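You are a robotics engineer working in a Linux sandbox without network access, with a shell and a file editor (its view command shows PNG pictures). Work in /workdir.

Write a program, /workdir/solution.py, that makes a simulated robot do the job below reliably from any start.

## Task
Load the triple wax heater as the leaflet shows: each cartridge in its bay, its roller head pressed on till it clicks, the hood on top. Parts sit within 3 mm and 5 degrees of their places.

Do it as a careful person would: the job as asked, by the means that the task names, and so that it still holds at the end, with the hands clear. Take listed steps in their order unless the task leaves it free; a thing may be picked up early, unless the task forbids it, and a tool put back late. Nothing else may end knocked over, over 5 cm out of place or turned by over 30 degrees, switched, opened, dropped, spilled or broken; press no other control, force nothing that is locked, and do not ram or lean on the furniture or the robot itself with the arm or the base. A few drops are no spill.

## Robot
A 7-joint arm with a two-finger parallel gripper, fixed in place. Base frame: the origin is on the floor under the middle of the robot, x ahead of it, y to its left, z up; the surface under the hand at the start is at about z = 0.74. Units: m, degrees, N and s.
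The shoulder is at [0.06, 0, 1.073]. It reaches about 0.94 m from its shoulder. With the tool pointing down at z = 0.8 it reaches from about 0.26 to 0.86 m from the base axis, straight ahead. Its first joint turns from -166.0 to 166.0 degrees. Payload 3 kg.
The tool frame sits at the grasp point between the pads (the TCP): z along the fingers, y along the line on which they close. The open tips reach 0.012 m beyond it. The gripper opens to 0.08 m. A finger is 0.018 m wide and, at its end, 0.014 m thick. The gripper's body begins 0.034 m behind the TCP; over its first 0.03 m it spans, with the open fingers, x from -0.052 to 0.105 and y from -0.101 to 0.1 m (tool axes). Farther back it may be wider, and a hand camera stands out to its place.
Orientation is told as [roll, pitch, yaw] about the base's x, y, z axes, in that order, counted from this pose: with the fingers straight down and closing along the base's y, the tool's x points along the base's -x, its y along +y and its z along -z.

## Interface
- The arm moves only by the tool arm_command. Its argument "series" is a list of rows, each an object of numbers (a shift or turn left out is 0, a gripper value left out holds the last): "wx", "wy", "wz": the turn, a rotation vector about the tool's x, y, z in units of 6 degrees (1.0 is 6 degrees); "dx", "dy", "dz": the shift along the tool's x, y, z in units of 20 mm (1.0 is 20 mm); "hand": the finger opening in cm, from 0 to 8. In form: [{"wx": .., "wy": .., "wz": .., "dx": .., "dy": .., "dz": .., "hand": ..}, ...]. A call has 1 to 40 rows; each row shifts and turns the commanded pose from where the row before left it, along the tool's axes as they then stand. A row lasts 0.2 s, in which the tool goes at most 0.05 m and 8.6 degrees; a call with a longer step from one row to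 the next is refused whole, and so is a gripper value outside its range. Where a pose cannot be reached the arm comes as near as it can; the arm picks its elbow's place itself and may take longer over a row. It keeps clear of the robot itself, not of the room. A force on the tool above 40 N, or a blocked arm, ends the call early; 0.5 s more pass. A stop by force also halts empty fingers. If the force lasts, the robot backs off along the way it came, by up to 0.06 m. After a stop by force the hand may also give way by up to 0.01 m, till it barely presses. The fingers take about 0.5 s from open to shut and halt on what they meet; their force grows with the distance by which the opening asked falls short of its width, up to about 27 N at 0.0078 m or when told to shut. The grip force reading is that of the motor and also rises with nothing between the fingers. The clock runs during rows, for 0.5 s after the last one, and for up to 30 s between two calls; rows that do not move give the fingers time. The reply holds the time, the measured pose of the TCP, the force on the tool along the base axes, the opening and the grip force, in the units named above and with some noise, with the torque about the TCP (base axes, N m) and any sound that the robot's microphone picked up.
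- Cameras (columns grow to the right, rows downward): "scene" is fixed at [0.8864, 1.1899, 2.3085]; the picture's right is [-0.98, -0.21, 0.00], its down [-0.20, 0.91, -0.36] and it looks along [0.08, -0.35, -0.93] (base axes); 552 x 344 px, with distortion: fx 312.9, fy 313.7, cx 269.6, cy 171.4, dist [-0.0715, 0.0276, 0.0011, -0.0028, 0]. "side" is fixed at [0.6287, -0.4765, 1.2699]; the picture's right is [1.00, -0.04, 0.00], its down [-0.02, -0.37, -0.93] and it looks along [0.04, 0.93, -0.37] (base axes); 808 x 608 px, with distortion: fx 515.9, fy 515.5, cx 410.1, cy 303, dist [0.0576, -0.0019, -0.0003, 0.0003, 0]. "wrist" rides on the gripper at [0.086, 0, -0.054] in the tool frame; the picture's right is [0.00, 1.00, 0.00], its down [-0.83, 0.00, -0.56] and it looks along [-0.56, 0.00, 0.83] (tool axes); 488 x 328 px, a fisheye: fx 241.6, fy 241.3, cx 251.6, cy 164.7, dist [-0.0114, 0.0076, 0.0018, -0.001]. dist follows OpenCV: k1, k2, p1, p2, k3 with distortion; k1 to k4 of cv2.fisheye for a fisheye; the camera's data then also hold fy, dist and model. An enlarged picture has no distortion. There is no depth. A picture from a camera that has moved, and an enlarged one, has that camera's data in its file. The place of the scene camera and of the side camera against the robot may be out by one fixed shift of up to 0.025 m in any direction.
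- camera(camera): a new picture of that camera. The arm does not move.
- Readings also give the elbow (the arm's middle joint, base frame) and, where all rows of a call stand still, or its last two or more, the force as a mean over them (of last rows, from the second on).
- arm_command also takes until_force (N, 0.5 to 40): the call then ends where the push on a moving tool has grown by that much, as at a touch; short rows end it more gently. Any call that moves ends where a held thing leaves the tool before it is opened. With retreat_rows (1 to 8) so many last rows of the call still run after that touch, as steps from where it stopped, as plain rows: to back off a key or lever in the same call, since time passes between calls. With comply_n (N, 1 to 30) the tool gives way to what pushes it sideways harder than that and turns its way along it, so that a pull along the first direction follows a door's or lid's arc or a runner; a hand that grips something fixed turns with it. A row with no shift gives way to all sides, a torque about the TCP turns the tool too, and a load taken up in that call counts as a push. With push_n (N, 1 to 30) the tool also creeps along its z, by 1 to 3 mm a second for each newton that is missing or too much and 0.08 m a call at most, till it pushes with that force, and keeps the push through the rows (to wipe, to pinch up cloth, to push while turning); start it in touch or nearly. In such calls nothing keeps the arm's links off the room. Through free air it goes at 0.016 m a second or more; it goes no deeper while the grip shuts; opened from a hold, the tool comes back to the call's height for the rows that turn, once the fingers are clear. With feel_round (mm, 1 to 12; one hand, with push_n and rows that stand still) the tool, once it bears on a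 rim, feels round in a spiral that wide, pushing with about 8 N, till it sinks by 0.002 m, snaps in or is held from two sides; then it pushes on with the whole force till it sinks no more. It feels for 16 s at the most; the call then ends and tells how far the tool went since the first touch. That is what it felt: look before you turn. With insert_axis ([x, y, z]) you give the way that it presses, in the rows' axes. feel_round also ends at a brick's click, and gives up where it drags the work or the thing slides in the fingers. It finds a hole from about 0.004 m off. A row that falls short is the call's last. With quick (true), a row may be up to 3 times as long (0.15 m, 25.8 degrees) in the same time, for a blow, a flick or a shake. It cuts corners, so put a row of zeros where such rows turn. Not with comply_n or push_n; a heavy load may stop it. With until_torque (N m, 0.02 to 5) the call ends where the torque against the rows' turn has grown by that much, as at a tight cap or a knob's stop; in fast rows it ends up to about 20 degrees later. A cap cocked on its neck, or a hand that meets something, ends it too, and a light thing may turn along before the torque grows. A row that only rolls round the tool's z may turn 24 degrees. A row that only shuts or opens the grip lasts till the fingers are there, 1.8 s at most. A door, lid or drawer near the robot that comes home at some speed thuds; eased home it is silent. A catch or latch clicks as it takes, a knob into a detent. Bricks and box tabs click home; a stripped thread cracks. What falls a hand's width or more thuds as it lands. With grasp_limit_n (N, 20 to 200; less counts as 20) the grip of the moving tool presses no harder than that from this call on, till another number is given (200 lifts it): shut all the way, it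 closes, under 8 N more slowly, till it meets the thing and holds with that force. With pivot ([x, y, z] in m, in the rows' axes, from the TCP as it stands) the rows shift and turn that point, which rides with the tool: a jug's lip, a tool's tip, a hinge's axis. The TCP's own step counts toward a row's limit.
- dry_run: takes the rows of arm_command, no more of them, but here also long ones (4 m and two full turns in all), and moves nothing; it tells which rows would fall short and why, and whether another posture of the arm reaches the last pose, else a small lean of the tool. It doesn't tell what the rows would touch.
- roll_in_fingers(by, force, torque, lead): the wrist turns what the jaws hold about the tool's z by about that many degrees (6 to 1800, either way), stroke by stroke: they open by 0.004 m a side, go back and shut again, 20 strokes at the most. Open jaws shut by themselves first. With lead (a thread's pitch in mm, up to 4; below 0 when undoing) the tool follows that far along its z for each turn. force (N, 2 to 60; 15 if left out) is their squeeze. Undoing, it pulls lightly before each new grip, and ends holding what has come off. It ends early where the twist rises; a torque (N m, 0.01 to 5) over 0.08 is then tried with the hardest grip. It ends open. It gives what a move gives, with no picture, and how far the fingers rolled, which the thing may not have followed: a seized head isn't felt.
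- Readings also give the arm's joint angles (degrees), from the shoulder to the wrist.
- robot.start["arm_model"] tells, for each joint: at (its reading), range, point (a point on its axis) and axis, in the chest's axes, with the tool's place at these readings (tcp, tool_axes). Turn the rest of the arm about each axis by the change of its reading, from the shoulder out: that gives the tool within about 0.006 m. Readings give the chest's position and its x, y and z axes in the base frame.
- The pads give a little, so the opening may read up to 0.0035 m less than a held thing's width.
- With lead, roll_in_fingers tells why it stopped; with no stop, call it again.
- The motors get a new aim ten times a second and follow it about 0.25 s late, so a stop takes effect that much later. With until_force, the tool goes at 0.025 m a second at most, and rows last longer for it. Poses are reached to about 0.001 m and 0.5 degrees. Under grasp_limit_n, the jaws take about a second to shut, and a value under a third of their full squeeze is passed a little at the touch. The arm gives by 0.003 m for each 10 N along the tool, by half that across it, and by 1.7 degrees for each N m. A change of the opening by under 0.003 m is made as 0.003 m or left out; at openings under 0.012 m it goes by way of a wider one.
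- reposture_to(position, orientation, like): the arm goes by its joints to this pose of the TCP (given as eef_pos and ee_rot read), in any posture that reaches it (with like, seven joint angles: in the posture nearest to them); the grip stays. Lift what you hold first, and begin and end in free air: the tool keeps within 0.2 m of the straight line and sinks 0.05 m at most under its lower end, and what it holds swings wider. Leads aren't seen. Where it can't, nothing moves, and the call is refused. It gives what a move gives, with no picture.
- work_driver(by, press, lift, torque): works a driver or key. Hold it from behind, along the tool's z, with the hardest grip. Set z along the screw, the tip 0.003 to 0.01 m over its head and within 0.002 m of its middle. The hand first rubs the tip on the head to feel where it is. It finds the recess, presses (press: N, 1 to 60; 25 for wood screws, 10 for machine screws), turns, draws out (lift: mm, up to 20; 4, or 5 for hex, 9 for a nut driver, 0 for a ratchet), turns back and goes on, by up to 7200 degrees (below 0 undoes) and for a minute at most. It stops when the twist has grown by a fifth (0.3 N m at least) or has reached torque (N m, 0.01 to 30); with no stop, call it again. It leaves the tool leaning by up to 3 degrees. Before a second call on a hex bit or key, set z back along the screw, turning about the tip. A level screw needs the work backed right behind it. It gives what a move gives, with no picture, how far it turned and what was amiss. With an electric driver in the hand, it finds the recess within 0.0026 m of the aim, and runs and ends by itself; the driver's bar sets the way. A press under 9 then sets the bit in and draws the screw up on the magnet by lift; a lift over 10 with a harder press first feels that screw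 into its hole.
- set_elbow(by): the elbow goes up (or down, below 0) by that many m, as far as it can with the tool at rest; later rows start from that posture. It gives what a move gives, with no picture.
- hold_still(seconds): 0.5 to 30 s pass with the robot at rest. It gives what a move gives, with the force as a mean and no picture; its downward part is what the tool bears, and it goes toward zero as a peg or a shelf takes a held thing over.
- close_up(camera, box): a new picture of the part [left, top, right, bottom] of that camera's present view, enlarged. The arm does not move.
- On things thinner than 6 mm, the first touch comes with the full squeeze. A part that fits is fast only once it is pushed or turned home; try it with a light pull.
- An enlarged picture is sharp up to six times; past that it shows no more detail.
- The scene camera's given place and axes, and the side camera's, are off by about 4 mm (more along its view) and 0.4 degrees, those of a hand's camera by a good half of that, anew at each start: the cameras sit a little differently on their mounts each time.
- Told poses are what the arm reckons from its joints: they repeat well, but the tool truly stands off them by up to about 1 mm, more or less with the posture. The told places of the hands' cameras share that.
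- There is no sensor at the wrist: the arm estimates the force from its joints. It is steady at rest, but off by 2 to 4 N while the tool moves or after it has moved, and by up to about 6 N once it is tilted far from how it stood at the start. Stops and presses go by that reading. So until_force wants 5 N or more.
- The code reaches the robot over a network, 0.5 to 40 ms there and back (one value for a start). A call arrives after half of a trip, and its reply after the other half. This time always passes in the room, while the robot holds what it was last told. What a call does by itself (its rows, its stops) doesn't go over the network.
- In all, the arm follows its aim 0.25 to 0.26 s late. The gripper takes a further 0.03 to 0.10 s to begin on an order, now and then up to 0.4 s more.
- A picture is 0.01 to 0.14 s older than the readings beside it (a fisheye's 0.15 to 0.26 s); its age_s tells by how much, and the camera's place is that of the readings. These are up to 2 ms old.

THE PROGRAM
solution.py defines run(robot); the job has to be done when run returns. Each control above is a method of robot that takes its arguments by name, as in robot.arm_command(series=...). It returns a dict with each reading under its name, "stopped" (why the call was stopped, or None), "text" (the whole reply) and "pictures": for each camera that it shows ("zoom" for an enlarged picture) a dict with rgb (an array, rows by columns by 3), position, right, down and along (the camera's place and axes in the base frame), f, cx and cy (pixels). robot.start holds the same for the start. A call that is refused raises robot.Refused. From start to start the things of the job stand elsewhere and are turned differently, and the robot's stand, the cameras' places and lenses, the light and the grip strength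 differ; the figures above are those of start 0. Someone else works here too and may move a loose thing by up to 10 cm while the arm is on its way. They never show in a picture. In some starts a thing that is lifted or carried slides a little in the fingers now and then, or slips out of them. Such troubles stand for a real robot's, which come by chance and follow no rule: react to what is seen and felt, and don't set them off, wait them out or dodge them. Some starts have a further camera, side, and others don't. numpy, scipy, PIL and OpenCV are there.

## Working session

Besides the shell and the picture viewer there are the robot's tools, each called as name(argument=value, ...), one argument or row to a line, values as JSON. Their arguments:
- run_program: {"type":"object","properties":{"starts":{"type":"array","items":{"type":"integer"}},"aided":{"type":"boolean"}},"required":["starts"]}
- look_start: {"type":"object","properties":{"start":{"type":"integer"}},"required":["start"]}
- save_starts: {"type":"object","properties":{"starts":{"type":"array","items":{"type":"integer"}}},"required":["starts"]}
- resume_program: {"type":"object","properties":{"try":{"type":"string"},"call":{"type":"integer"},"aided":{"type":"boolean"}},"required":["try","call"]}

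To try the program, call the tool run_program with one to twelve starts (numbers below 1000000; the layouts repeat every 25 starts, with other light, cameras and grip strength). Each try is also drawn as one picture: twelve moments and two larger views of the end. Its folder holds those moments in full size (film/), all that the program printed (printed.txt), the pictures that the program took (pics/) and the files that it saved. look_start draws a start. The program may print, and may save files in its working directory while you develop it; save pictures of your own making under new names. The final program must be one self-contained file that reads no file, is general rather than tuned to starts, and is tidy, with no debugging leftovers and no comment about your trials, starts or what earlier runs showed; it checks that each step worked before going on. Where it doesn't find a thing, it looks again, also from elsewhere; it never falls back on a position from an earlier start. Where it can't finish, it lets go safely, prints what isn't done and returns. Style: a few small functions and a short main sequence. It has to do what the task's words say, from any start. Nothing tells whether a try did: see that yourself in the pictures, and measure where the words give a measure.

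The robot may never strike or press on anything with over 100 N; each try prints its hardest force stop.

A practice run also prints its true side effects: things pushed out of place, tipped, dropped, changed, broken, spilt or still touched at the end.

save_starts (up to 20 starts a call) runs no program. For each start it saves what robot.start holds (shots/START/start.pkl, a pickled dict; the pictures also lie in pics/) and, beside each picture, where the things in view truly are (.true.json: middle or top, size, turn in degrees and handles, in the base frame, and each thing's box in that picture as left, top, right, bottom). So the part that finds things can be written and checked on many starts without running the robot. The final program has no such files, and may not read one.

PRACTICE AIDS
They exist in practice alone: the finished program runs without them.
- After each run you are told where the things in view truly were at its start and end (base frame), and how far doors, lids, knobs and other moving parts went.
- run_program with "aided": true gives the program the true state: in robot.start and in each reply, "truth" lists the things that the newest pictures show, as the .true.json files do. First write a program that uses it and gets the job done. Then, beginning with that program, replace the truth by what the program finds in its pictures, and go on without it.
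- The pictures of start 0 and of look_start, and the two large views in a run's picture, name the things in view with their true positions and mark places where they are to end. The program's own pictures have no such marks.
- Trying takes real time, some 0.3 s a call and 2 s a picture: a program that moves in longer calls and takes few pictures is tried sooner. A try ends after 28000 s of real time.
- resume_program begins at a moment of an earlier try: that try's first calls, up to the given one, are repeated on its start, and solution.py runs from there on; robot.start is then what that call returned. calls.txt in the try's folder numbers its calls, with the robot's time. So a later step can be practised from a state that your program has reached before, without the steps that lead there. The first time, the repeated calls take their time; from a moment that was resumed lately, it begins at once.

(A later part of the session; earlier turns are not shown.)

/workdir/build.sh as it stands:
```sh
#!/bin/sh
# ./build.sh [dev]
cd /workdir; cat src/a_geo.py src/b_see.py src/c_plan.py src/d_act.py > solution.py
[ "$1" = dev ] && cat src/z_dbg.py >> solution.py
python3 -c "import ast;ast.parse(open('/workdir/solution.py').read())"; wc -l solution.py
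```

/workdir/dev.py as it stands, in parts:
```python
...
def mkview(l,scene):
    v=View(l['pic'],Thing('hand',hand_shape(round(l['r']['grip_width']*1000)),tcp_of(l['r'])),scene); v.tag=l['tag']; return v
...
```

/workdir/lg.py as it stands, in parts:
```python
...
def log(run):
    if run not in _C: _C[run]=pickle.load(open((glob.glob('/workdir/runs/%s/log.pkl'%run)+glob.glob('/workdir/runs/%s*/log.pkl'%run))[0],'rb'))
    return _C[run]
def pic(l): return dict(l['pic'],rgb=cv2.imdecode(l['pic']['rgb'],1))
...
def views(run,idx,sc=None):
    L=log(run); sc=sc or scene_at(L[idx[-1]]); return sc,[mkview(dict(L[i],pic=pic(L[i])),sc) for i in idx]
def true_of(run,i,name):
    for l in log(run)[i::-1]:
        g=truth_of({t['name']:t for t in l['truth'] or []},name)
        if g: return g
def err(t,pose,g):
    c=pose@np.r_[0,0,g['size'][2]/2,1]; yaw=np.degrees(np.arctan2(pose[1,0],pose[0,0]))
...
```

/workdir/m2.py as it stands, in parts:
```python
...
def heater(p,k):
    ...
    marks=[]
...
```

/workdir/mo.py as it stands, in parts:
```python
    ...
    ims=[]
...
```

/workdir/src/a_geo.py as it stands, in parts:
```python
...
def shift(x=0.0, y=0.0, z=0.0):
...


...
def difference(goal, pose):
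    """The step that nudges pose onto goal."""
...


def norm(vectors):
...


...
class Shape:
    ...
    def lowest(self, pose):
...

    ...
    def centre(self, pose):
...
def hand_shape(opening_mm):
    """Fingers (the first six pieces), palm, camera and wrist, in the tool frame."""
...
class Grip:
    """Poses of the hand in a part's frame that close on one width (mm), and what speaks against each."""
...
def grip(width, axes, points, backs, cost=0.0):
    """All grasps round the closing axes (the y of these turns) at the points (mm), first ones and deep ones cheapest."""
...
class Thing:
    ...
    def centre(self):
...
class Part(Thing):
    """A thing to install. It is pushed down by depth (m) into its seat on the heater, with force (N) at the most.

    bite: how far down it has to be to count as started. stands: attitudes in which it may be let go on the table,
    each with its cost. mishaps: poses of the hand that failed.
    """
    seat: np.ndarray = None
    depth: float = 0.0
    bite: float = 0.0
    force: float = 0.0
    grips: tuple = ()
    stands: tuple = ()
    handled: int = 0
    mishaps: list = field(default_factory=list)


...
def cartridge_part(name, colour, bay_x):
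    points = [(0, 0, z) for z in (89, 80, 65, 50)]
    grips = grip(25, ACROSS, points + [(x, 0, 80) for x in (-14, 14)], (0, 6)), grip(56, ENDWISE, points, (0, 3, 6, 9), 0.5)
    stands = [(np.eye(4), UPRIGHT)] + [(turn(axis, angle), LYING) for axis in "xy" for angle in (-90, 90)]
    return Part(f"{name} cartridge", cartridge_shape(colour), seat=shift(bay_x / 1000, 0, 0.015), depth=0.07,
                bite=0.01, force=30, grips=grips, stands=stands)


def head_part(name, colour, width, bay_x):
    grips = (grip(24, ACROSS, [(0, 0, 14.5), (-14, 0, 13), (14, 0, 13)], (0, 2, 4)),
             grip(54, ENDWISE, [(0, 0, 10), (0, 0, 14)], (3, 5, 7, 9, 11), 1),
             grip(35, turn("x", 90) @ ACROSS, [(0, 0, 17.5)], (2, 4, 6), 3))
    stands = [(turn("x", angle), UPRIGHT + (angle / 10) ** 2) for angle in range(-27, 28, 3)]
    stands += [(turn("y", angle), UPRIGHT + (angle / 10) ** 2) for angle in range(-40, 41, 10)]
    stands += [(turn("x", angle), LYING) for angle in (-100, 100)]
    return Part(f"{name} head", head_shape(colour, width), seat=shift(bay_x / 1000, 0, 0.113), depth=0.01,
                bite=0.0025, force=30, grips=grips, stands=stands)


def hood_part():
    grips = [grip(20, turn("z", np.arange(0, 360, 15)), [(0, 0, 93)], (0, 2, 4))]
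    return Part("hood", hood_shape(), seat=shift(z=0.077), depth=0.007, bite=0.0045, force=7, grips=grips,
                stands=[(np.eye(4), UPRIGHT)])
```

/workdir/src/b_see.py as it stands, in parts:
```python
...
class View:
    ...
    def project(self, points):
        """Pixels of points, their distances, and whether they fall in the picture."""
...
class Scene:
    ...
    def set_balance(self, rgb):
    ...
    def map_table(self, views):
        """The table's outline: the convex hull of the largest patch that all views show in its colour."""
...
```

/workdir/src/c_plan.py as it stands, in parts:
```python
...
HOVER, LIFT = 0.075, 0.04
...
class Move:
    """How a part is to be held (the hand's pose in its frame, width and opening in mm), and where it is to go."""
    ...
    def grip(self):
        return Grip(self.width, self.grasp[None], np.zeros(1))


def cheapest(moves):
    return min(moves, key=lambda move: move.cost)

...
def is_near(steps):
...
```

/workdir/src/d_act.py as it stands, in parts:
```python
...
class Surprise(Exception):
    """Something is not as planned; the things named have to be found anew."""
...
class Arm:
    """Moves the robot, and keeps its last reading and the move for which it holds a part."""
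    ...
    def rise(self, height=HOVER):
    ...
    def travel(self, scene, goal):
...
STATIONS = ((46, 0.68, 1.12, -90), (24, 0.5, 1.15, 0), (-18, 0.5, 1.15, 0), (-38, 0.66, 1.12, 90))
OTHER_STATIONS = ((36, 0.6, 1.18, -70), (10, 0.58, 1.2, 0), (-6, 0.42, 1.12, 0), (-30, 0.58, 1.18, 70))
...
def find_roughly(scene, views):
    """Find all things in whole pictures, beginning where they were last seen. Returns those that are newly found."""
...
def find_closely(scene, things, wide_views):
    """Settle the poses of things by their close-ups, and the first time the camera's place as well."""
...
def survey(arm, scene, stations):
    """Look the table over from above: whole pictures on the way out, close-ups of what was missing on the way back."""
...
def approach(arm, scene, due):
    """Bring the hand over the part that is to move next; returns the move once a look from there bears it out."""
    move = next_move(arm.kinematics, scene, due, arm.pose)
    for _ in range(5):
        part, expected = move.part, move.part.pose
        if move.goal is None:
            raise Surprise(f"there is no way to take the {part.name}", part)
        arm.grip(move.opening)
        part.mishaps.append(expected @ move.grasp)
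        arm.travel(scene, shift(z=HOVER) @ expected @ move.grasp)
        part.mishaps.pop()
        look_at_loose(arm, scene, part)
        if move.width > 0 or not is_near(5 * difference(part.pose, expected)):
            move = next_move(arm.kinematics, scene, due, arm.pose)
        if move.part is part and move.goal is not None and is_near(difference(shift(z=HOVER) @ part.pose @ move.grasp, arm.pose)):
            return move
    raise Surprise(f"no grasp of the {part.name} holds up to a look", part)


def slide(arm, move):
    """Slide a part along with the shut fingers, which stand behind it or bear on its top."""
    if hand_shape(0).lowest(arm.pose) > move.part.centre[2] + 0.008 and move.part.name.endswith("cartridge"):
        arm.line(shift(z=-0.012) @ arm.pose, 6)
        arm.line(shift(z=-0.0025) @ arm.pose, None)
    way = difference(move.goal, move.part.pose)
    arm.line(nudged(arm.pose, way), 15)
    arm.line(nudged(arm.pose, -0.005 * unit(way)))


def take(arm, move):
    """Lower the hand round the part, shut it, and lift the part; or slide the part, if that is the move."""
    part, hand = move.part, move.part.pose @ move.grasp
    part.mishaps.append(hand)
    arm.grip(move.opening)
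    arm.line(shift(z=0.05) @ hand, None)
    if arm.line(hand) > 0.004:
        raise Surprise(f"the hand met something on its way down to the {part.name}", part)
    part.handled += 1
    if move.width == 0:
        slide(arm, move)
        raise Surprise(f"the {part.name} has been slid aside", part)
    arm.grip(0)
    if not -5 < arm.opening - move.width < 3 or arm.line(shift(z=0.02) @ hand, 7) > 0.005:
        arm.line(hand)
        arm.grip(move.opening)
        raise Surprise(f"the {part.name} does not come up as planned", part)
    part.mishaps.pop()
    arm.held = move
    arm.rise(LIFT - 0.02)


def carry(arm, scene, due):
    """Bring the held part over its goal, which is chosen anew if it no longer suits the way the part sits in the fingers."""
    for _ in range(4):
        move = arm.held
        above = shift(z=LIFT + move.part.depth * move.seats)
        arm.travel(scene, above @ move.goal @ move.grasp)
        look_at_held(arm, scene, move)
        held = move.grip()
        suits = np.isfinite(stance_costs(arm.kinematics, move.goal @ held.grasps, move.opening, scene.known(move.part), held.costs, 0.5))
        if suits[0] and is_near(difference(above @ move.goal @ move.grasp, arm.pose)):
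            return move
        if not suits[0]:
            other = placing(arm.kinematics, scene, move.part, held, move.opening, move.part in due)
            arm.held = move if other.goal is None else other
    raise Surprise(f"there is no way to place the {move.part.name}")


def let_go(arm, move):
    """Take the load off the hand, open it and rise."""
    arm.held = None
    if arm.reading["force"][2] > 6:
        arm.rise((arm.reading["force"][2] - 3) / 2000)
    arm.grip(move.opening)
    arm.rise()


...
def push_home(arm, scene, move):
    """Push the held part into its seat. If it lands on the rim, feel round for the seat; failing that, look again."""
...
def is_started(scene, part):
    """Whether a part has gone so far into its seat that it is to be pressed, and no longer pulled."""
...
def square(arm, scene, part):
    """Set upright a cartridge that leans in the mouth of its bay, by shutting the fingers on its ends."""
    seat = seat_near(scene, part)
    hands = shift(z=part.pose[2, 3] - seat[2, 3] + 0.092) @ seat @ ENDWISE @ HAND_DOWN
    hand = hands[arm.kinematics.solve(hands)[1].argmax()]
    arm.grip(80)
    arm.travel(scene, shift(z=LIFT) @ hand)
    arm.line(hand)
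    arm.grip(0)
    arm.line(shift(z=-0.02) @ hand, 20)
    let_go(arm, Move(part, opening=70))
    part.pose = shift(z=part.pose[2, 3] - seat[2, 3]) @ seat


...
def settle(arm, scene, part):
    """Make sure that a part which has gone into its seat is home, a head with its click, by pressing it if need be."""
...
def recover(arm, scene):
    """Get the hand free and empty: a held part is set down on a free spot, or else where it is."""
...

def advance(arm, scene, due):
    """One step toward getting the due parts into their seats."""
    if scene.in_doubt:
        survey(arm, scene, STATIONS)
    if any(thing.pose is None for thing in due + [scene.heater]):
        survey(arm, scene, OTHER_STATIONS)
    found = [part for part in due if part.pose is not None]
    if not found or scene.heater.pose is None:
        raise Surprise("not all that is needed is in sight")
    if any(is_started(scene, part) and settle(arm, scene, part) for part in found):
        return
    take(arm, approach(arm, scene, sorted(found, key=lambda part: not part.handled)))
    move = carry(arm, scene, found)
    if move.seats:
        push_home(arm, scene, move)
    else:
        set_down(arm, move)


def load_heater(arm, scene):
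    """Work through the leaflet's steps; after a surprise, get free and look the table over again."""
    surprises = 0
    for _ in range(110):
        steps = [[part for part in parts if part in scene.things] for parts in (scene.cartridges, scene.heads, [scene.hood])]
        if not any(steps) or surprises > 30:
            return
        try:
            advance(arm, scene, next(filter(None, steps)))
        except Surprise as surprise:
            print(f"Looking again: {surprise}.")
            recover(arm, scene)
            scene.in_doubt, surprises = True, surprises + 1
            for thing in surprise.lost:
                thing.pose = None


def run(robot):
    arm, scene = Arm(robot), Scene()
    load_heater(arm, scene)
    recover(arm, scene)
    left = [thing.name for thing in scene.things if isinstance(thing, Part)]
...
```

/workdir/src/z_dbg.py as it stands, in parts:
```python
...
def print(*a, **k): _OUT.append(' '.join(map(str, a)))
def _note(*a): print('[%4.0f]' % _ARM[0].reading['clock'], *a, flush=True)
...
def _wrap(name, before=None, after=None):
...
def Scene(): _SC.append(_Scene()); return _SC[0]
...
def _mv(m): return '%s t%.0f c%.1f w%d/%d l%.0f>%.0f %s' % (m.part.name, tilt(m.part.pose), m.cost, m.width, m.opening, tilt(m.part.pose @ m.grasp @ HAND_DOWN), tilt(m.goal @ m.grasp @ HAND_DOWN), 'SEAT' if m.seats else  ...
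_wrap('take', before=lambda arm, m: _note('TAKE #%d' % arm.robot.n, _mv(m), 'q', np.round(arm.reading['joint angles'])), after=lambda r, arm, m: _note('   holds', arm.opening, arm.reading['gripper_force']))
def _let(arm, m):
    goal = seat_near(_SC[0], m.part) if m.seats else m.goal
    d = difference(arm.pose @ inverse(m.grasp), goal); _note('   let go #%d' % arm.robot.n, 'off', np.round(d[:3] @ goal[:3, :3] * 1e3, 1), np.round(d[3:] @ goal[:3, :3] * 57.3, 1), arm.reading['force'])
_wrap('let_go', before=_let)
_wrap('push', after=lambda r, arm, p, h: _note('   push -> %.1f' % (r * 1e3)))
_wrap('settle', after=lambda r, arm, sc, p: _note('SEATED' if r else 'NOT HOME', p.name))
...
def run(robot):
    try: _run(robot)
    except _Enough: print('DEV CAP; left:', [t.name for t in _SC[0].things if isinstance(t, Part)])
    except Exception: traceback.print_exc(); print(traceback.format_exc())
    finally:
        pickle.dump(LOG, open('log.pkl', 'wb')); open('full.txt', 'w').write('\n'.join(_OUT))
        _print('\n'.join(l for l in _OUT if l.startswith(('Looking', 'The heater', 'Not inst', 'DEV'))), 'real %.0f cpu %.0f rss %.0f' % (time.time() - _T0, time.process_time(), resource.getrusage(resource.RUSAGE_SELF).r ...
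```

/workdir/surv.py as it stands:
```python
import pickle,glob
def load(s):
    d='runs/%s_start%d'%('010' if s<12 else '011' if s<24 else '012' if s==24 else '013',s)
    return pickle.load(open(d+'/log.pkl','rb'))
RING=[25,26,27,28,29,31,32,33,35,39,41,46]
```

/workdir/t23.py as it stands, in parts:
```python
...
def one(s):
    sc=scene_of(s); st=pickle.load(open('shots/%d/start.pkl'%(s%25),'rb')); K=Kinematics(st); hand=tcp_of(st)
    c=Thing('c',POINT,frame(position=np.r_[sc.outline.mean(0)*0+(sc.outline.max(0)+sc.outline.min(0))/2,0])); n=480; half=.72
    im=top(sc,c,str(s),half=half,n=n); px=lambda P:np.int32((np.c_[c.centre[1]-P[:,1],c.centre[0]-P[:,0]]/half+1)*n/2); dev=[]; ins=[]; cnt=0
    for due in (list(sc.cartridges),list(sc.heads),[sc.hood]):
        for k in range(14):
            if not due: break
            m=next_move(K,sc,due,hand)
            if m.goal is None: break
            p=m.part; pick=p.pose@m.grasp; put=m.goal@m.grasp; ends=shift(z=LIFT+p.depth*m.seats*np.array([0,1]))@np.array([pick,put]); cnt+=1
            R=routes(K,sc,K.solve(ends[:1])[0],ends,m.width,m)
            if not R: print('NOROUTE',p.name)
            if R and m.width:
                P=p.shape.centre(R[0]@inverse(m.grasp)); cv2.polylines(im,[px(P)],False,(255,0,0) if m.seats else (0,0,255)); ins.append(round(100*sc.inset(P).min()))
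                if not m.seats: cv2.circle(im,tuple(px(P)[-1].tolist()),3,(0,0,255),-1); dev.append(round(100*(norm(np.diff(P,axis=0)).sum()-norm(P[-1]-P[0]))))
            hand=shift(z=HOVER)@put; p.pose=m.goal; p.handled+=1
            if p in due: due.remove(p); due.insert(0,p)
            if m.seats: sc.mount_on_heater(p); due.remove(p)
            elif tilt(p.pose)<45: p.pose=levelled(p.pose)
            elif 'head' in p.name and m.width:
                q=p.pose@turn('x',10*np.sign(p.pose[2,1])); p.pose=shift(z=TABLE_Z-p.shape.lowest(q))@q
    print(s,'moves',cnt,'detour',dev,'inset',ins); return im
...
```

```bash
cd /workdir && python3 - <<'E'
import re
def sub(f,a,b,n=1):
    s=open(f).read(); assert s.count(a)>=1,(f,a); open(f,'w').write(s.replace(a,b) if n==0 else s.replace(a,b,n))
g,p,d,z='src/a_geo.py','src/c_plan.py','src/d_act.py','src/z_dbg.py'
sub(g,'''    bite: how far down it has to be to count as started. stands: attitudes in which it may be let go on the table,
    each with its cost. mishaps: poses of the hand that failed.
''','''    bite: how far down it has to be to count as started. headroom: how high over its seat it is carried in.
    stands: attitudes in which it may be let go on the table, each with its cost. mishaps: poses of the hand that failed.
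''')
sub(g,"    force: float = 0.0\n","    headroom: float = 0.0\n    force: float = 0.0\n")
sub(g,"bite=0.01, force=30","bite=0.01, headroom=0.11, force=30")
sub(g,"bite=0.0025, force=30","bite=0.0025, headroom=0.055, force=30")
sub(g,'''bite=0.0045, force=7, grips=grips,
                stands=''','''bite=0.0045, headroom=0.085, force=7,
                grips=grips, stands=''')
sub(p,'''        return Grip(self.width, self.grasp[None], np.zeros(1))
''','''        return Grip(self.width, self.grasp[None], np.zeros(1))

    def over_goal(self):
        return shift(z=self.part.headroom if self.seats else LIFT) @ self.goal @ self.grasp
''')
sub(d,'''        above = shift(z=LIFT + move.part.depth * move.seats)
        arm.travel(scene, above @ move.goal @ move.grasp)
''','''        arm.travel(scene, move.over_goal())
''')
sub(d,"is_near(difference(above @ move.goal @ move.grasp, arm.pose))","is_near(difference(move.over_goal(), arm.pose))")
sub(d,'''def slide(arm, move):''','''def slide(arm, scene, move):''')
sub(d,'''    if hand_shape(0).lowest(arm.pose) > move.part.centre[2] + 0.008 and move.part.name.endswith("cartridge"):''',
'''    if move.part in scene.cartridges and hand_shape(0).lowest(arm.pose) > move.part.centre[2] + 0.008:''')
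sub(d,"def take(arm, move):","def take(arm, scene, move):")
sub(d,"        slide(arm, move)\n","        slide(arm, scene, move)\n")
sub(d,"    take(arm, approach(","    take(arm, scene, approach(")
sub(d,'''def let_go(arm, move):''','''def let_go(arm, opening):''')
sub(d,'''    arm.grip(move.opening)
    arm.rise()


def set_down''','''    arm.grip(opening)
    arm.rise()


def set_down''')
sub(d,"let_go(arm, move)","let_go(arm, move.opening)",0)
sub(d,"let_go(arm, Move(part, opening=70))","let_go(arm, 70)")
s=open(d).read()
i=s.index("def advance(");
s=s[:i]+'''def advance(arm, scene, due):
    """One step toward getting the due parts into their seats; true once one of them is home."""
    if scene.in_doubt:
        survey(arm, scene, STATIONS)
    if any(thing.pose is None for thing in due + [scene.heater]):
        survey(arm, scene, OTHER_STATIONS)
    found = [part for part in due if part.pose is not None]
    if not found or scene.heater.pose is None:
        raise Surprise("not all that is needed is in sight")
    if any(is_started(scene, part) and settle(arm, scene, part) for part in found):
        return True
    take(arm, scene, approach(arm, scene, sorted(found, key=lambda part: not part.handled)))
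    move = carry(arm, scene, found)
    if move.seats:
        push_home(arm, scene, move)
    else:
        set_down(arm, move)
    return False


def install_one(arm, scene, due):
    """Get one of the due parts home, or give up in the end. After a surprise, get free and look the table over again."""
    for _ in range(24):
        try:
            if advance(arm, scene, due):
                return True
        except Surprise as surprise:
            print(f"Looking again: {surprise}.")
            recover(arm, scene)
            scene.in_doubt = True
            for thing in surprise.lost:
                thing.pose = None
    return False


def run(robot):
    arm, scene = Arm(robot), Scene()
    for group in (scene.cartridges,) * 3 + (scene.heads,) * 3 + ([scene.hood],):
        if not install_one(arm, scene, [part for part in group if part in scene.things]):
            break
    left = [thing.name for thing in scene.things if isinstance(thing, Part)]
    print(f"Not installed: {', '.join(left)}." if left else "The heater is loaded.")
'''
open(d,'w').write(s)
sub(z,"_wrap('take', before=lambda arm, m:","_wrap('take', before=lambda arm, sc, m:")
sub(z,"after=lambda r, arm, m: _note('   holds'","after=lambda r, arm, sc, m: _note('   holds'")
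sub(z,"def _let(arm, m):\n","def _let(arm, opening):\n    m = arm.held\n    if m is None: return _note('   let go #%d' % arm.robot.n)\n")
sub(z,"_wrap('push',","_wrap('square', before=lambda *a: _note('   SQUARE'))\n_wrap('push',")
sub('t23.py',"ends=shift(z=LIFT+p.depth*m.seats*np.array([0,1]))@np.array([pick,put])","ends=np.array([shift(z=LIFT)@pick,m.over_goal()])")
E
./build.sh dev; cat dev.py lg.py t_top.py t22.py rp.py; time python3 t23.py "[25,26,29,31,39,46]"
```

```text
1720 solution.py
import glob,time,pickle,sys
for f in sorted(glob.glob('/workdir/src/[a-d]_*.py')): exec(compile(open(f).read(),f,'exec'))
from mo import mont
from surv import load
PAL=np.array([(140,170,140),(70,120,170),(255,255,255),(0,200,255),(170,130,255),(0,200,0),(255,100,0),(200,0,140),(120,110,160),(30,30,30),(0,0,0)],np.uint8)
def tcp_of(r): return frame(Rotation.from_euler('xyz',r['ee_rot'],degrees=True).as_matrix(),r['eef_pos'])@HAND_DOWN
def mkview(l,scene):
    v=View(l['pic'],Thing('hand',hand_shape(round(l['r']['grip_width']*1000)),tcp_of(l['r'])),scene); v.tag=l['tag']; return v
def rgb_of(v): return np.clip(cv2.cvtColor(v.lab/np.float32([1,1.5,1.5]),cv2.COLOR_Lab2BGR)*255,0,255).astype(np.uint8)
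def draw(v,things,im=None):
    im=rgb_of(v) if im is None else im
    for t in things:
        if t.pose is None: continue
        P,N,ok=v.edges(t,t.pose,0.002)
        if len(P):
            for u,o in zip(v.project(P)[0],ok): cv2.circle(im,tuple(int(round(a*16)) for a in u),12 if v.wide else 22,(0,255,255) if o else (0,0,255),-1,cv2.LINE_AA,4)
    return im
def truths(s):
    T={}
    for l in load(s):
        for t in l['truth'] or []: T[t['name']]=t
    return T
def truth_of(T,name):
    k=name.split()[0]; k={'roller':'roller head board','cartridge':'cartridge board','heater':'triple'}.get(k,k)
    return next((t for n,t in T.items() if k in n),None)
import os; os.environ['OMP_NUM_THREADS']=os.environ['OPENBLAS_NUM_THREADS']='1'
from dev import *
_C={}
def log(run):
    if run not in _C: _C[run]=pickle.load(open((glob.glob('/workdir/runs/%s/log.pkl'%run)+glob.glob('/workdir/runs/%s*/log.pkl'%run))[0],'rb'))
    return _C[run]
def pic(l): return dict(l['pic'],rgb=cv2.imdecode(l['pic']['rgb'],1))
def scene_at(l):
    sc=Scene(); sc.mount=l['mount']; sc.balance=l['balance']
    for t in list(sc.things):
        if t.name in l['poses']: t.pose=l['poses'][t.name]
        else: sc.mount_on_heater(t)
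    return sc
def thing(sc,k): return next(t for t in sc.things if k in t.name)
def views(run,idx,sc=None):
    L=log(run); sc=sc or scene_at(L[idx[-1]]); return sc,[mkview(dict(L[i],pic=pic(L[i])),sc) for i in idx]
def true_of(run,i,name):
    for l in log(run)[i::-1]:
        g=truth_of({t['name']:t for t in l['truth'] or []},name)
        if g: return g
def err(t,pose,g):
    c=pose@np.r_[0,0,g['size'][2]/2,1]; yaw=np.degrees(np.arctan2(pose[1,0],pose[0,0]))
    return np.round(np.r_[(c[:3]-g['centre'])*1e3,(yaw-g['yaw']+90)%180-90,tilt(pose)-g['tilt']],1)
def crop(im,v,t,pose,pad=1.25,size=400):
    P=v.project(apply(pose,t.shape.corners))[0]; c=(P.max(0)+P.min(0))/2; h=np.ptp(P,axis=0).max()/2*pad
    M=np.array([[size/2/h,0,size/2-c[0]*size/2/h],[0,size/2/h,size/2-c[1]*size/2/h]]); out=cv2.warpAffine(im,M,(size,size),flags=cv2.INTER_CUBIC); raw=out.copy()
    Q,N,ok=v.edges(t,pose,0.002)
    for u,o in zip(v.project(Q)[0]@M[:,:2].T+M[:,2],ok): cv2.circle(out,tuple(int(round(a*16)) for a in u),24,(0,200,255) if o else (0,0,255),-1,cv2.LINE_AA,4)
    return out
from t_mv import *
def top(sc,p,title,extra=(),half=0.22,n=300):
    im=np.full((n,n,3),230,np.uint8); c=p.centre[:2]
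    px=lambda P:np.int32((np.c_[c[1]-P[:,1],c[0]-P[:,0]]/half+1)*n/2)
    cv2.fillConvexPoly(im,px(sc.outline),(170,200,170))
    for t in sorted(sc.known()+list(extra),key=lambda t:apply(t.pose,t.shape.corners)[:,2].max()):
        for pc in t.shape.pieces:
            if pc.solid:
                P=apply(t.pose,pc.corners); P=np.vstack([P+[a*pc.radius,b*pc.radius,0] for a in(-1,1) for b in (-1,1)]); H=cv2.convexHull(px(P))
                if t.name!='hand': cv2.fillConvexPoly(im,H,PAL[pc.colour].tolist())
                cv2.polylines(im,[H],True,(0,0,255) if t is p else (0,0,0))
    cv2.arrowedLine(im,(n//2,n//2),tuple(px((c-0.08*unit(c-SHOULDER[:2]))[None])[0].tolist()),(255,0,0))
    cv2.putText(im,title,(4,14),0,0.45,(0,0,0)); return im
def grid(T,w=5):
    T=T+[T[0]*0]*(-len(T)%w); cv2.imwrite('v/a.png',np.vstack([np.hstack(T[k:k+w]) for k in range(0,len(T),w)]))
if __name__=='__main__':
    T=[]
    for s,k in eval(sys.argv[1]):
        sc,K,hand,p=case(s,k); T.append(top(sc,p,'%d/%d %s t%.0f r%.2f'%(s,k,p.name,tilt(p.pose),norm((p.centre-SHOULDER)[:2]))))
    grid(T)
from lg import *
T=[]
for run in sys.argv[1:]:
    L=log(run); m=L[-1]['mount']; sc,V=views(run,[0,1,2,3]); v=V[1]
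    for mount in (np.eye(4),m):
        sc.mount=mount; im=cv2.resize(rgb_of(v),None,fx=3,fy=3,interpolation=cv2.INTER_CUBIC); P,N,ok=v.pad_edges(0.003); U=v.project(P)[0]
        e=(N*(P-v.pose[:3,3])).sum(1); print(run,np.round(abs(e[ok])*1e3,1))
        for u,o in zip(U*3+1,ok): cv2.circle(im,tuple(int(a) for a in u),2,(0,255,255) if o else (0,0,255),-1)
        c=(U.mean(0)*3).astype(int); T.append(im[c[1]-130:c[1]+130,c[0]-620:c[0]+620])
cv2.imwrite('v/a.png',np.vstack(T))
from lg import *
import re, dev
from multiprocessing import Pool
def looks(run):
    """(index, part name, kind) of all logged close looks"""
    L=log(run); out=[]; seen=set()
    for line in open('/workdir/runs/%s/full.txt'%run):
        m=re.search(r'look L(\d+) #\d+ (.*?) q-?\d',line)
        if not m or m[2]=='heater' or int(m[1]) in seen: continue
        i,name=int(m[1]),m[2]; seen.add(i); l=L[i-1]
        if l['tag']!='close_up': continue
        pose=l['poses'][name]; hp=l['poses']['heater']
        kind='held' if l['held'] else 'seat' if norm((inverse(hp)@pose)[1:2,3])<0.01 and abs((inverse(hp)@pose)[0,3])<0.1 and pose[2,3]>0.745 else 'loose'
        out.append((run,i,name,kind))
    return out
class A: pass
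MOUNTS=pickle.load(open('/workdir/fits/mounts.pkl','rb')) if not os.environ.get('OLD') else {}
def setup(run,i,name):
    L=log(run); sc,V=views(run,[i-2,i-1]); p=next(t for t in sc.things if t.name==name); a=A(); a.pose=tcp_of(L[i-1]['r']); a.opening=round(L[i-1]['r']['grip_width']*1000)
    sc.mount=MOUNTS.get(run,sc.mount); dev.look=lambda *k:V; dev.RANDOM=np.random.default_rng(i)
    return L,sc,V,p,a,true_of(run,i-1,name)
def replay(job):
    run,i,name,kind=job; L,sc,V,p,a,g=setup(run,i,name); t0=time.process_time(); note=''
    try:
        if kind=='loose': look_at_loose(a,sc,p)
        elif kind=='held': look_at_held(a,sc,Move(p,L[i-1]['held'][1],width=a.opening))
    except Surprise as s: note=str(s)
    q=match(p,p.pose,V)
    return job,err(p,p.pose,g),q,time.process_time()-t0,note,g['tilt']
def runs(pat): return sorted(os.path.basename(os.path.dirname(f)) for p in pat.split(',') for f in glob.glob('/workdir/runs/%s*/full.txt'%p))
def main(pat,kind,sel='',f=replay):
    jobs=[j for r in runs(pat) for j in looks(r+'/..'*0) if j[3]==kind and sel in j[2]]
    with Pool(2) as P: return P.map(f,jobs,chunksize=4)
if __name__=='__main__':
    R=main(*sys.argv[1:4]); E=np.array([r[1] for r in R]); thr=float(os.environ.get('THR',0))
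    for job,e,q,t,note,tl in R:
        if note or norm(e[:3])>thr or abs(e[4])>thr or (abs(e[3])>thr and abs(tl-90)>2): print(job[0],'L%d'%job[1],job[2],'t%.0f'%tl,e,'q%.2f %.2f'%q,'%.1fs'%t,note)
    print(len(R),'median |d|',np.median(norm(E[:,:3])).round(2),'90%',np.percentile(norm(E[:,:3]),90).round(2),'max',norm(E[:,:3]).max().round(2),'tilt90',np.percentile(abs(E[:,4]),90).round(2),'max',abs(E[:,4]).max(),'cpu %.1f'%np.mean([r[3] for r in R]))
25 moves 16 detour [9, 19, 10, 8, 9, 9, 10, 13, 8] inset [28, 20, 20, 9, 19, 20, 19, 19, 20, 19, 19, 20, 20, 19, 20, 23]
29 moves 14 detour [8, 11, 8, 9, 9, 8, 8] inset [29, 22, 20, 20, 21, 19, 19, 20, 19, 19, 20, 21, 21, 23]
39 moves 13 detour [0, 7, 7, 0, 8, 9] inset [27, 27, 13, 18, 20, 19, 19, 20, 19, 20, 20, 20, 27]
real	1m46.687s
user	2m52.554s
sys	0m6.151s
```

View /workdir/v/a.png

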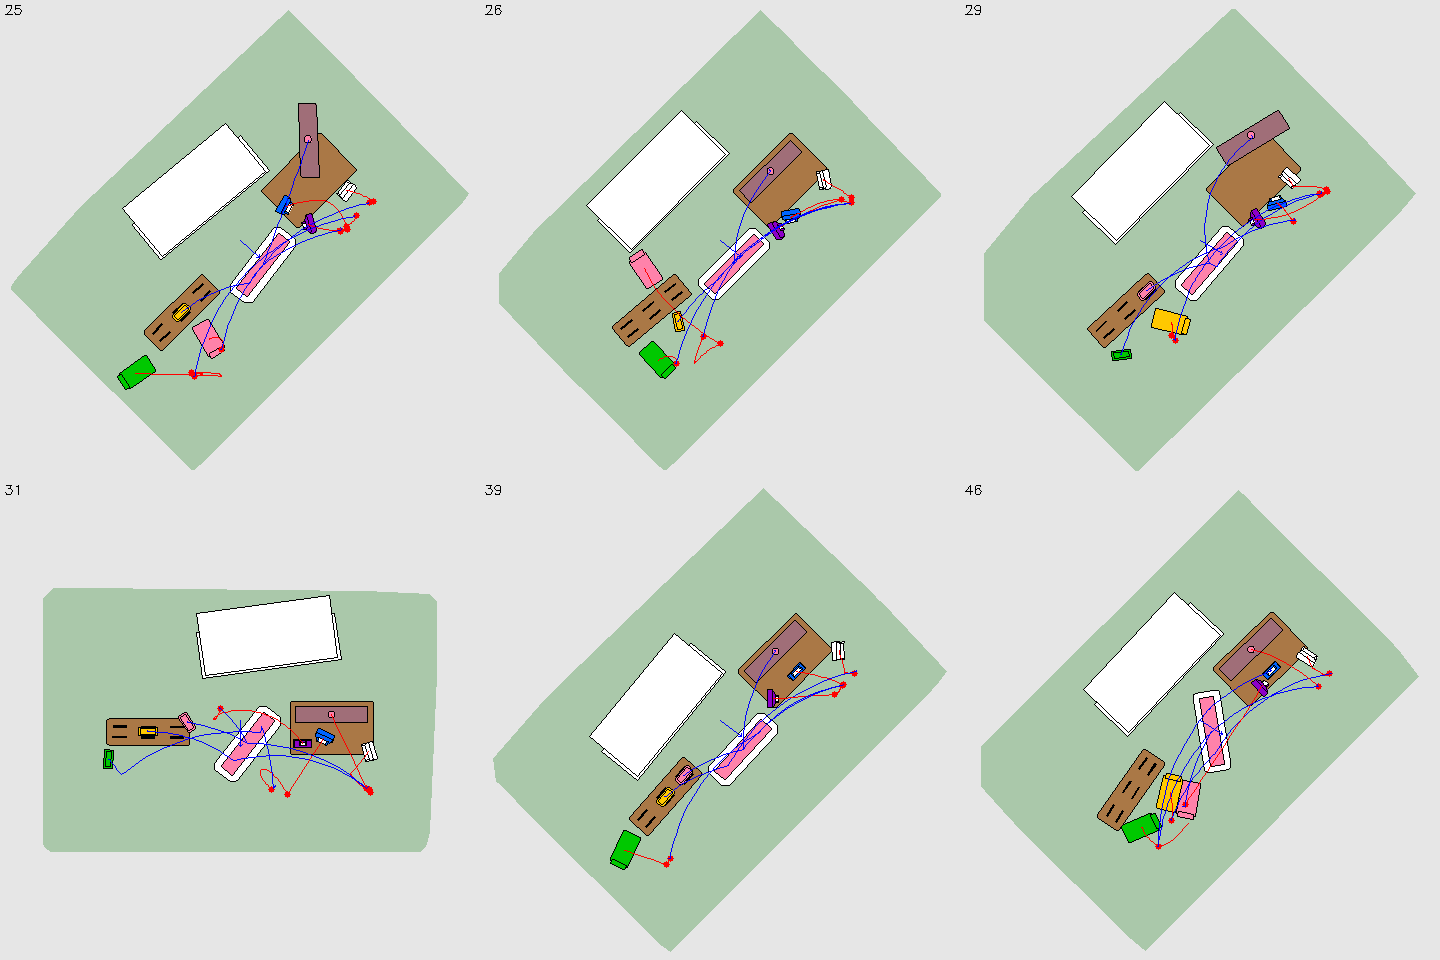

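```bash
cd /workdir && cat t_cal.py | head -60; cat t_see.py | head -70; ls fits | head -50; ls runs | tr '\n' ' '
```

```text
from dev import *
from t_see import err
ims=[]
for s in (29,31,41,27,25):
    F=pickle.load(open('fits/%d.pkl'%s,'rb')); L=load(s); sc=Scene(); S=[l for l in L if l['tag']=='survey']; sc.set_balance(S[0]['pic']['rgb']); T=truths(s)
    for t in sc.things: t.pose=F['poses'][t.name]
    parts=[t for t in sc.things if t not in sc.fixtures and F['err'][t.name][0]<30]
    for t in parts: t.views=[mkview(l,sc) for l in L if l['tag']==truth_of(T,t.name)['name']]
    for k in range(3):
        calibrate(sc,parts); print(s,np.round(difference(sc.mount,np.eye(4))*np.repeat([1e3,57.3],3),2),np.round([err(t,T)[0] for t in parts],1),np.round([match(t,t.pose,t.views)[1] for t in parts],2))
    if s in(25,31): ims+=[draw(mkview(l,sc),sc.things)[60:400] for l in S[1:]]+[draw(v,[sc.heater])[:340] for v in sc.heater.views[1:2]]
mont(ims,2,'v/m.png')
import os; os.environ['OMP_NUM_THREADS']=os.environ['OPENBLAS_NUM_THREADS']='1'
from dev import *
cv2.setNumThreads(1)
def err(t,T):
    g=truth_of(T,t.name)
    if g is None or t.pose is None: return None
    c=t.pose@np.r_[0,0,g['size'][2]/2,1]; yaw=np.degrees(np.arctan2(t.pose[1,0],t.pose[0,0])); m=360 if t.name=='heater' else 180
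    return norm(c[:3]-g['centre'])*1e3,(yaw-g['yaw']+m/2)%m-m/2,tilt(t.pose)-g['tilt']
def one(s):
    L=load(s); S=[l for l in L if l['tag']=='survey']; sc=Scene(); sc.set_balance(S[0]['pic']['rgb']); T=truths(s); t0=time.time(); out=[]
    V=[mkview(l,sc) for l in S]; sc.map_table(V); M={}
    for t in sc.things:
        t.pose,M[t]=find(t,V,likely_spots(t,V),3,4*t.shape.flat); e=err(t,T)
        if t is sc.heater: t.views=V; calibrate(sc,[t],True); out.append(str(np.round(difference(sc.mount,np.eye(4))*np.repeat([1e3,57.3],3),1)))
        if e and e[0]>15 or sum(M[t])<1.0: out.append('c:%s %s m %.2f %.2f'%(t.name,e and np.round(e),*M[t]))
    t1=time.time(); parts=[t for t in sc.things if t not in sc.fixtures]
    for t in parts:
        t.views=[mkview(l,sc) for l in L if l['tag']==truth_of(T,t.name)['name']]
        t.pose,M[t]=find(t,t.views,[apply(t.pose,probes(t.shape,t.shape.colours[0])[0]).mean(0)],8,8)
        if t is sc.heater:
            q=label_side(t); out.append('L%.2f'%q); t.pose=t.pose@turn('z',180*(q<0))
    sc.heater.views+=V; calibrate(sc,parts)
    for t in sc.fixtures: t.pose=refine(t,t.pose,V,(12,8,6,4,3)); out.append('%.2f'%match(t,t.pose,V)[1])
    t2=time.time()
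    for t in parts:
        M[t]=match(t,t.pose,t.views); e=err(t,T); g=truth_of(T,t.name)
        if e[0]>3 or (abs(e[1])>3 and not(t in sc.cartridges and g['size'] and abs(t.pose[2,0])>.9)) or abs(e[2])>3 or sum(M[t])<1.2: out.append('F:%s %s m %.2f %.2f'%(t.name,np.round(e,1),*M[t]))
    print(s,'t %.0f %.0f'%(t1-t0,t2-t1),'mount',np.round(difference(sc.mount,np.eye(4))*np.repeat([1e3,57.3],3),1),'med %.1f'%np.median([err(t,T)[0] for t in parts]),' | '.join(out),flush=True)
    pickle.dump(dict(poses={t.name:t.pose for t in sc.things},mount=sc.mount,outline=sc.outline,M={t.name:M[t] for t in M},err={t.name:err(t,T) for t in sc.things}),open('fits/%d.pkl'%s,'wb'))
    cv2.imwrite('fits/%d.png'%s,draw(V[1],sc.things)[30:400])
    mont([cv2.resize(draw(v,[t]),None,fx=.6,fy=.6,interpolation=cv2.INTER_AREA) for t in parts for v in t.views[:2]],4,'fits/z%d.png'%s)
if __name__=='__main__':
    from multiprocessing import Pool
    os.makedirs('fits',exist_ok=True); Pool(2).map(one,eval(sys.argv[1]),1)
0.pkl
0.png
1.pkl
1.png
10.pkl
10.png
11.pkl
11.png
12.pkl
12.png
13.pkl
13.png
14.pkl
14.png
15.pkl
15.png
16.pkl
16.png
17.pkl
17.png
18.pkl
18.png
19.pkl
19.png
2.pkl
2.png
20.pkl
20.png
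21.pkl
21.png
22.pkl
22.png
25.pkl
25.png
26.pkl
26.png
27.pkl
27.png
28.pkl
28.png
29.pkl
29.png
3.pkl
3.png
31.pkl
31.png
32.pkl
32.png
33.pkl
33.png
002_start1 004_start0 005_start0 006_start0 007_start0 008_start0 009_start7 010_start0 010_start1 010_start10 010_start11 010_start2 010_start3 010_start4 010_start5 010_start6 010_start7 010_start8 010_start9 011_start12 011_start13 011_start14 011_start15 011_start16 011_start17 011_start18 011_start19 011_start20 011_start21 011_start22 011_start23 012_start24 013_start25 013_start26 013_start27 013_start28 013_start29 013_start31 013_start32 013_start33 013_start35 013_start39 013_start41 013_start46 014_start3 015_start1 015_start2 015_start3 015_start4 016_start10 016_start11 016_start12 016_start13 016_start14 016_start16 016_start21 016_start5 016_start6 016_start7 016_start8 016_start9 017_start13 017_start14 017_start21 018_start50 018_start55 018_start58 018_start59 018_start61 018_start62 018_start65 019_start65 019_start67 019_start68 019_start69 019_start70 019_start72 019_start73 019_start74 
```

```bash
cd /workdir && cat > t24.py <<'E'
from lg import *
import dev
cv2.setNumThreads(1)
def one(run):
    L=log(run); sc=Scene(); sc.set_balance(pic(L[0])['rgb']); t0=time.process_time()
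    n=next(i for i in range(4,len(L)) if L[i]['tag']!='close_up')
    V=[mkview(dict(l,pic=pic(l)),sc) for l in L[:4]]; sc.map_table(V); found=find_roughly(sc,V); m0=sc.mount
    for t in found: t.views=[]
    for l in L[4:n]:
        v=mkview(dict(l,pic=pic(l)),sc); P={k:p for k,p in l['poses'].items() if p is not None}
        t=min((t for t in sc.things if t.name in P and t not in sc.fixtures),key=lambda t:norm(v.project(t.shape.centre(P[t.name]))[0]-v.size/2))
        if t in found: t.views.append(v)
    nv={t.name:len(t.views) for t in found}
    find_closely(sc,[t for t in found if t.views],V); out=[]; E=[]
    for t in sc.things:
        if t in sc.fixtures: continue
        if t.pose is None: out.append(t.name+' None'); continue
        e=err(t,t.pose,true_of(run,n-1,t.name)); E.append(norm(e[:3]))
        if norm(e[:3])>2.5 or abs(e[4])>4: out.append('%s(%d) %s'%(t.name,nv[t.name],e))
    f=lambda m:np.round(difference(m,np.eye(4))*np.repeat([1e3,57.3],3),1)
    print(run,f(m0),f(sc.mount),'was',f(L[-1]['mount']),'med %.1f'%np.median(E),'cpu %.0f'%(time.process_time()-t0),' | '.join(out),flush=True)
if __name__=='__main__':
    from multiprocessing import Pool
    R=sorted(os.path.basename(os.path.dirname(f)) for p in sys.argv[1].split(',') for f in glob.glob('/workdir/runs/%s*/log.pkl'%p))
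    with Pool(2,maxtasksperchild=1) as P: P.map(one,R,1)
E
time python3 t24.py 018,019
```

```text
018_start50 [ 0.4  2.4 -1.3 -0.1 -0.1  0.1] [ 0.4  2.6 -1.4  0.  -0.1  0.1] was [ 0.5  2.5 -1.4  0.  -0.1  0.1] med 1.0 cpu 23 
018_start55 [-0.4 -1.7  2.5 -0.   0.2 -0.3] [-0.3 -1.6  2.4  0.   0.1 -0.3] was [-0.2 -1.6  2.4  0.   0.1 -0.2] med 1.2 cpu 28 
018_start58 [-0.7 -2.6 -0.4 -0.2  0.1  0. ] [-0.5 -2.6 -0.4 -0.2 -0.  -0. ] was [-0.5 -2.6 -0.4 -0.2 -0.  -0. ] med 1.1 cpu 25 
018_start59 [-0.7 -2.8 -0.2 -0.1  0.1  0.1] [-0.3 -2.9 -0.1 -0.1 -0.1  0.1] was [-0.3 -2.9 -0.1 -0.1 -0.1  0.1] med 1.2 cpu 26 
018_start61 [-1.1 -2.2  0.6 -0.3  0.3 -0.1] [-0.7 -2.   0.6 -0.2  0.1 -0. ] was [-0.7 -2.   0.6 -0.2  0.1 -0. ] med 0.7 cpu 30 
018_start62 [ 1.   0.8 -1.2 -0.2  0.   0. ] [ 1.2  1.  -1.3 -0.1 -0.  -0. ] was [ 1.2  1.1 -1.3 -0.1 -0.1 -0. ] med 1.3 cpu 32 
018_start65 [ 0.3 -1.9 -1.9 -0.3  0.4 -0.1] [ 0.7 -1.8 -1.9 -0.2  0.2 -0.1] was [ 0.7 -1.8 -1.9 -0.2  0.2 -0.1] med 1.0 cpu 29 
019_start65 [ 0.3 -2.  -1.9 -0.4  0.3 -0. ] [ 0.5 -1.8 -2.  -0.3  0.2 -0. ] was [ 0.5 -1.8 -2.  -0.2  0.2 -0. ] med 1.5 cpu 27 
019_start67 [-0.8  2.2 -0.2 -0.   0.2 -0.1] [-0.5  2.3 -0.2 -0.   0.  -0.1] was [-0.5  2.2 -0.2 -0.   0.  -0.1] med 1.1 cpu 26 
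019_start68 [-1.   0.7  1.3 -0.2  0.3 -0.1] [-0.7  0.9  1.2 -0.1  0.1 -0.1] was [-0.7  0.9  1.2 -0.1  0.1 -0.1] med 1.1 cpu 29 
019_start69 [-0.5 -0.5 -1.5 -0.4 -0.1  0.3] [-0.3 -0.4 -1.6 -0.3 -0.2  0.3] was [ 3.   1.7  3.   0.  -0.5  0.3] med 1.6 cpu 28 
019_start70 [ 2.  -1.1 -2.  -0.1  0.  -0.1] [ 2.4 -1.1 -2.1 -0.1 -0.2 -0. ] was [ 2.3 -1.1 -2.  -0.1 -0.1 -0.1] med 0.6 cpu 26 
019_start73 [-3.  -0.  -1.8 -0.2  0.3  0.3] [-2.9  0.1 -1.9 -0.1  0.3  0.2] was [-2.9  0.1 -1.9 -0.1  0.3  0.2] med 0.8 cpu 26 
019_start72 [-0.6 -1.2 -2.1 -0.1  0.2  0.1] [-0.4 -1.  -2.2  0.   0.1  0.1] was [-0.4 -1.  -2.2 -0.   0.   0.1] med 2.0 cpu 34 
019_start74 [-2.2 -0.3 -4.3 -0.5  0.2  0. ] [-1.9 -0.1 -4.4 -0.4  0.1  0.1] was [-1.9 -0.1 -4.4 -0.4  0.1  0.1] med 0.9 cpu 32 
real	4m8.382s
user	6m54.722s
sys	0m9.680s
```

```bash
cd /workdir && ./build.sh dev && cp -r src src_020
```

```text
1720 solution.py
```

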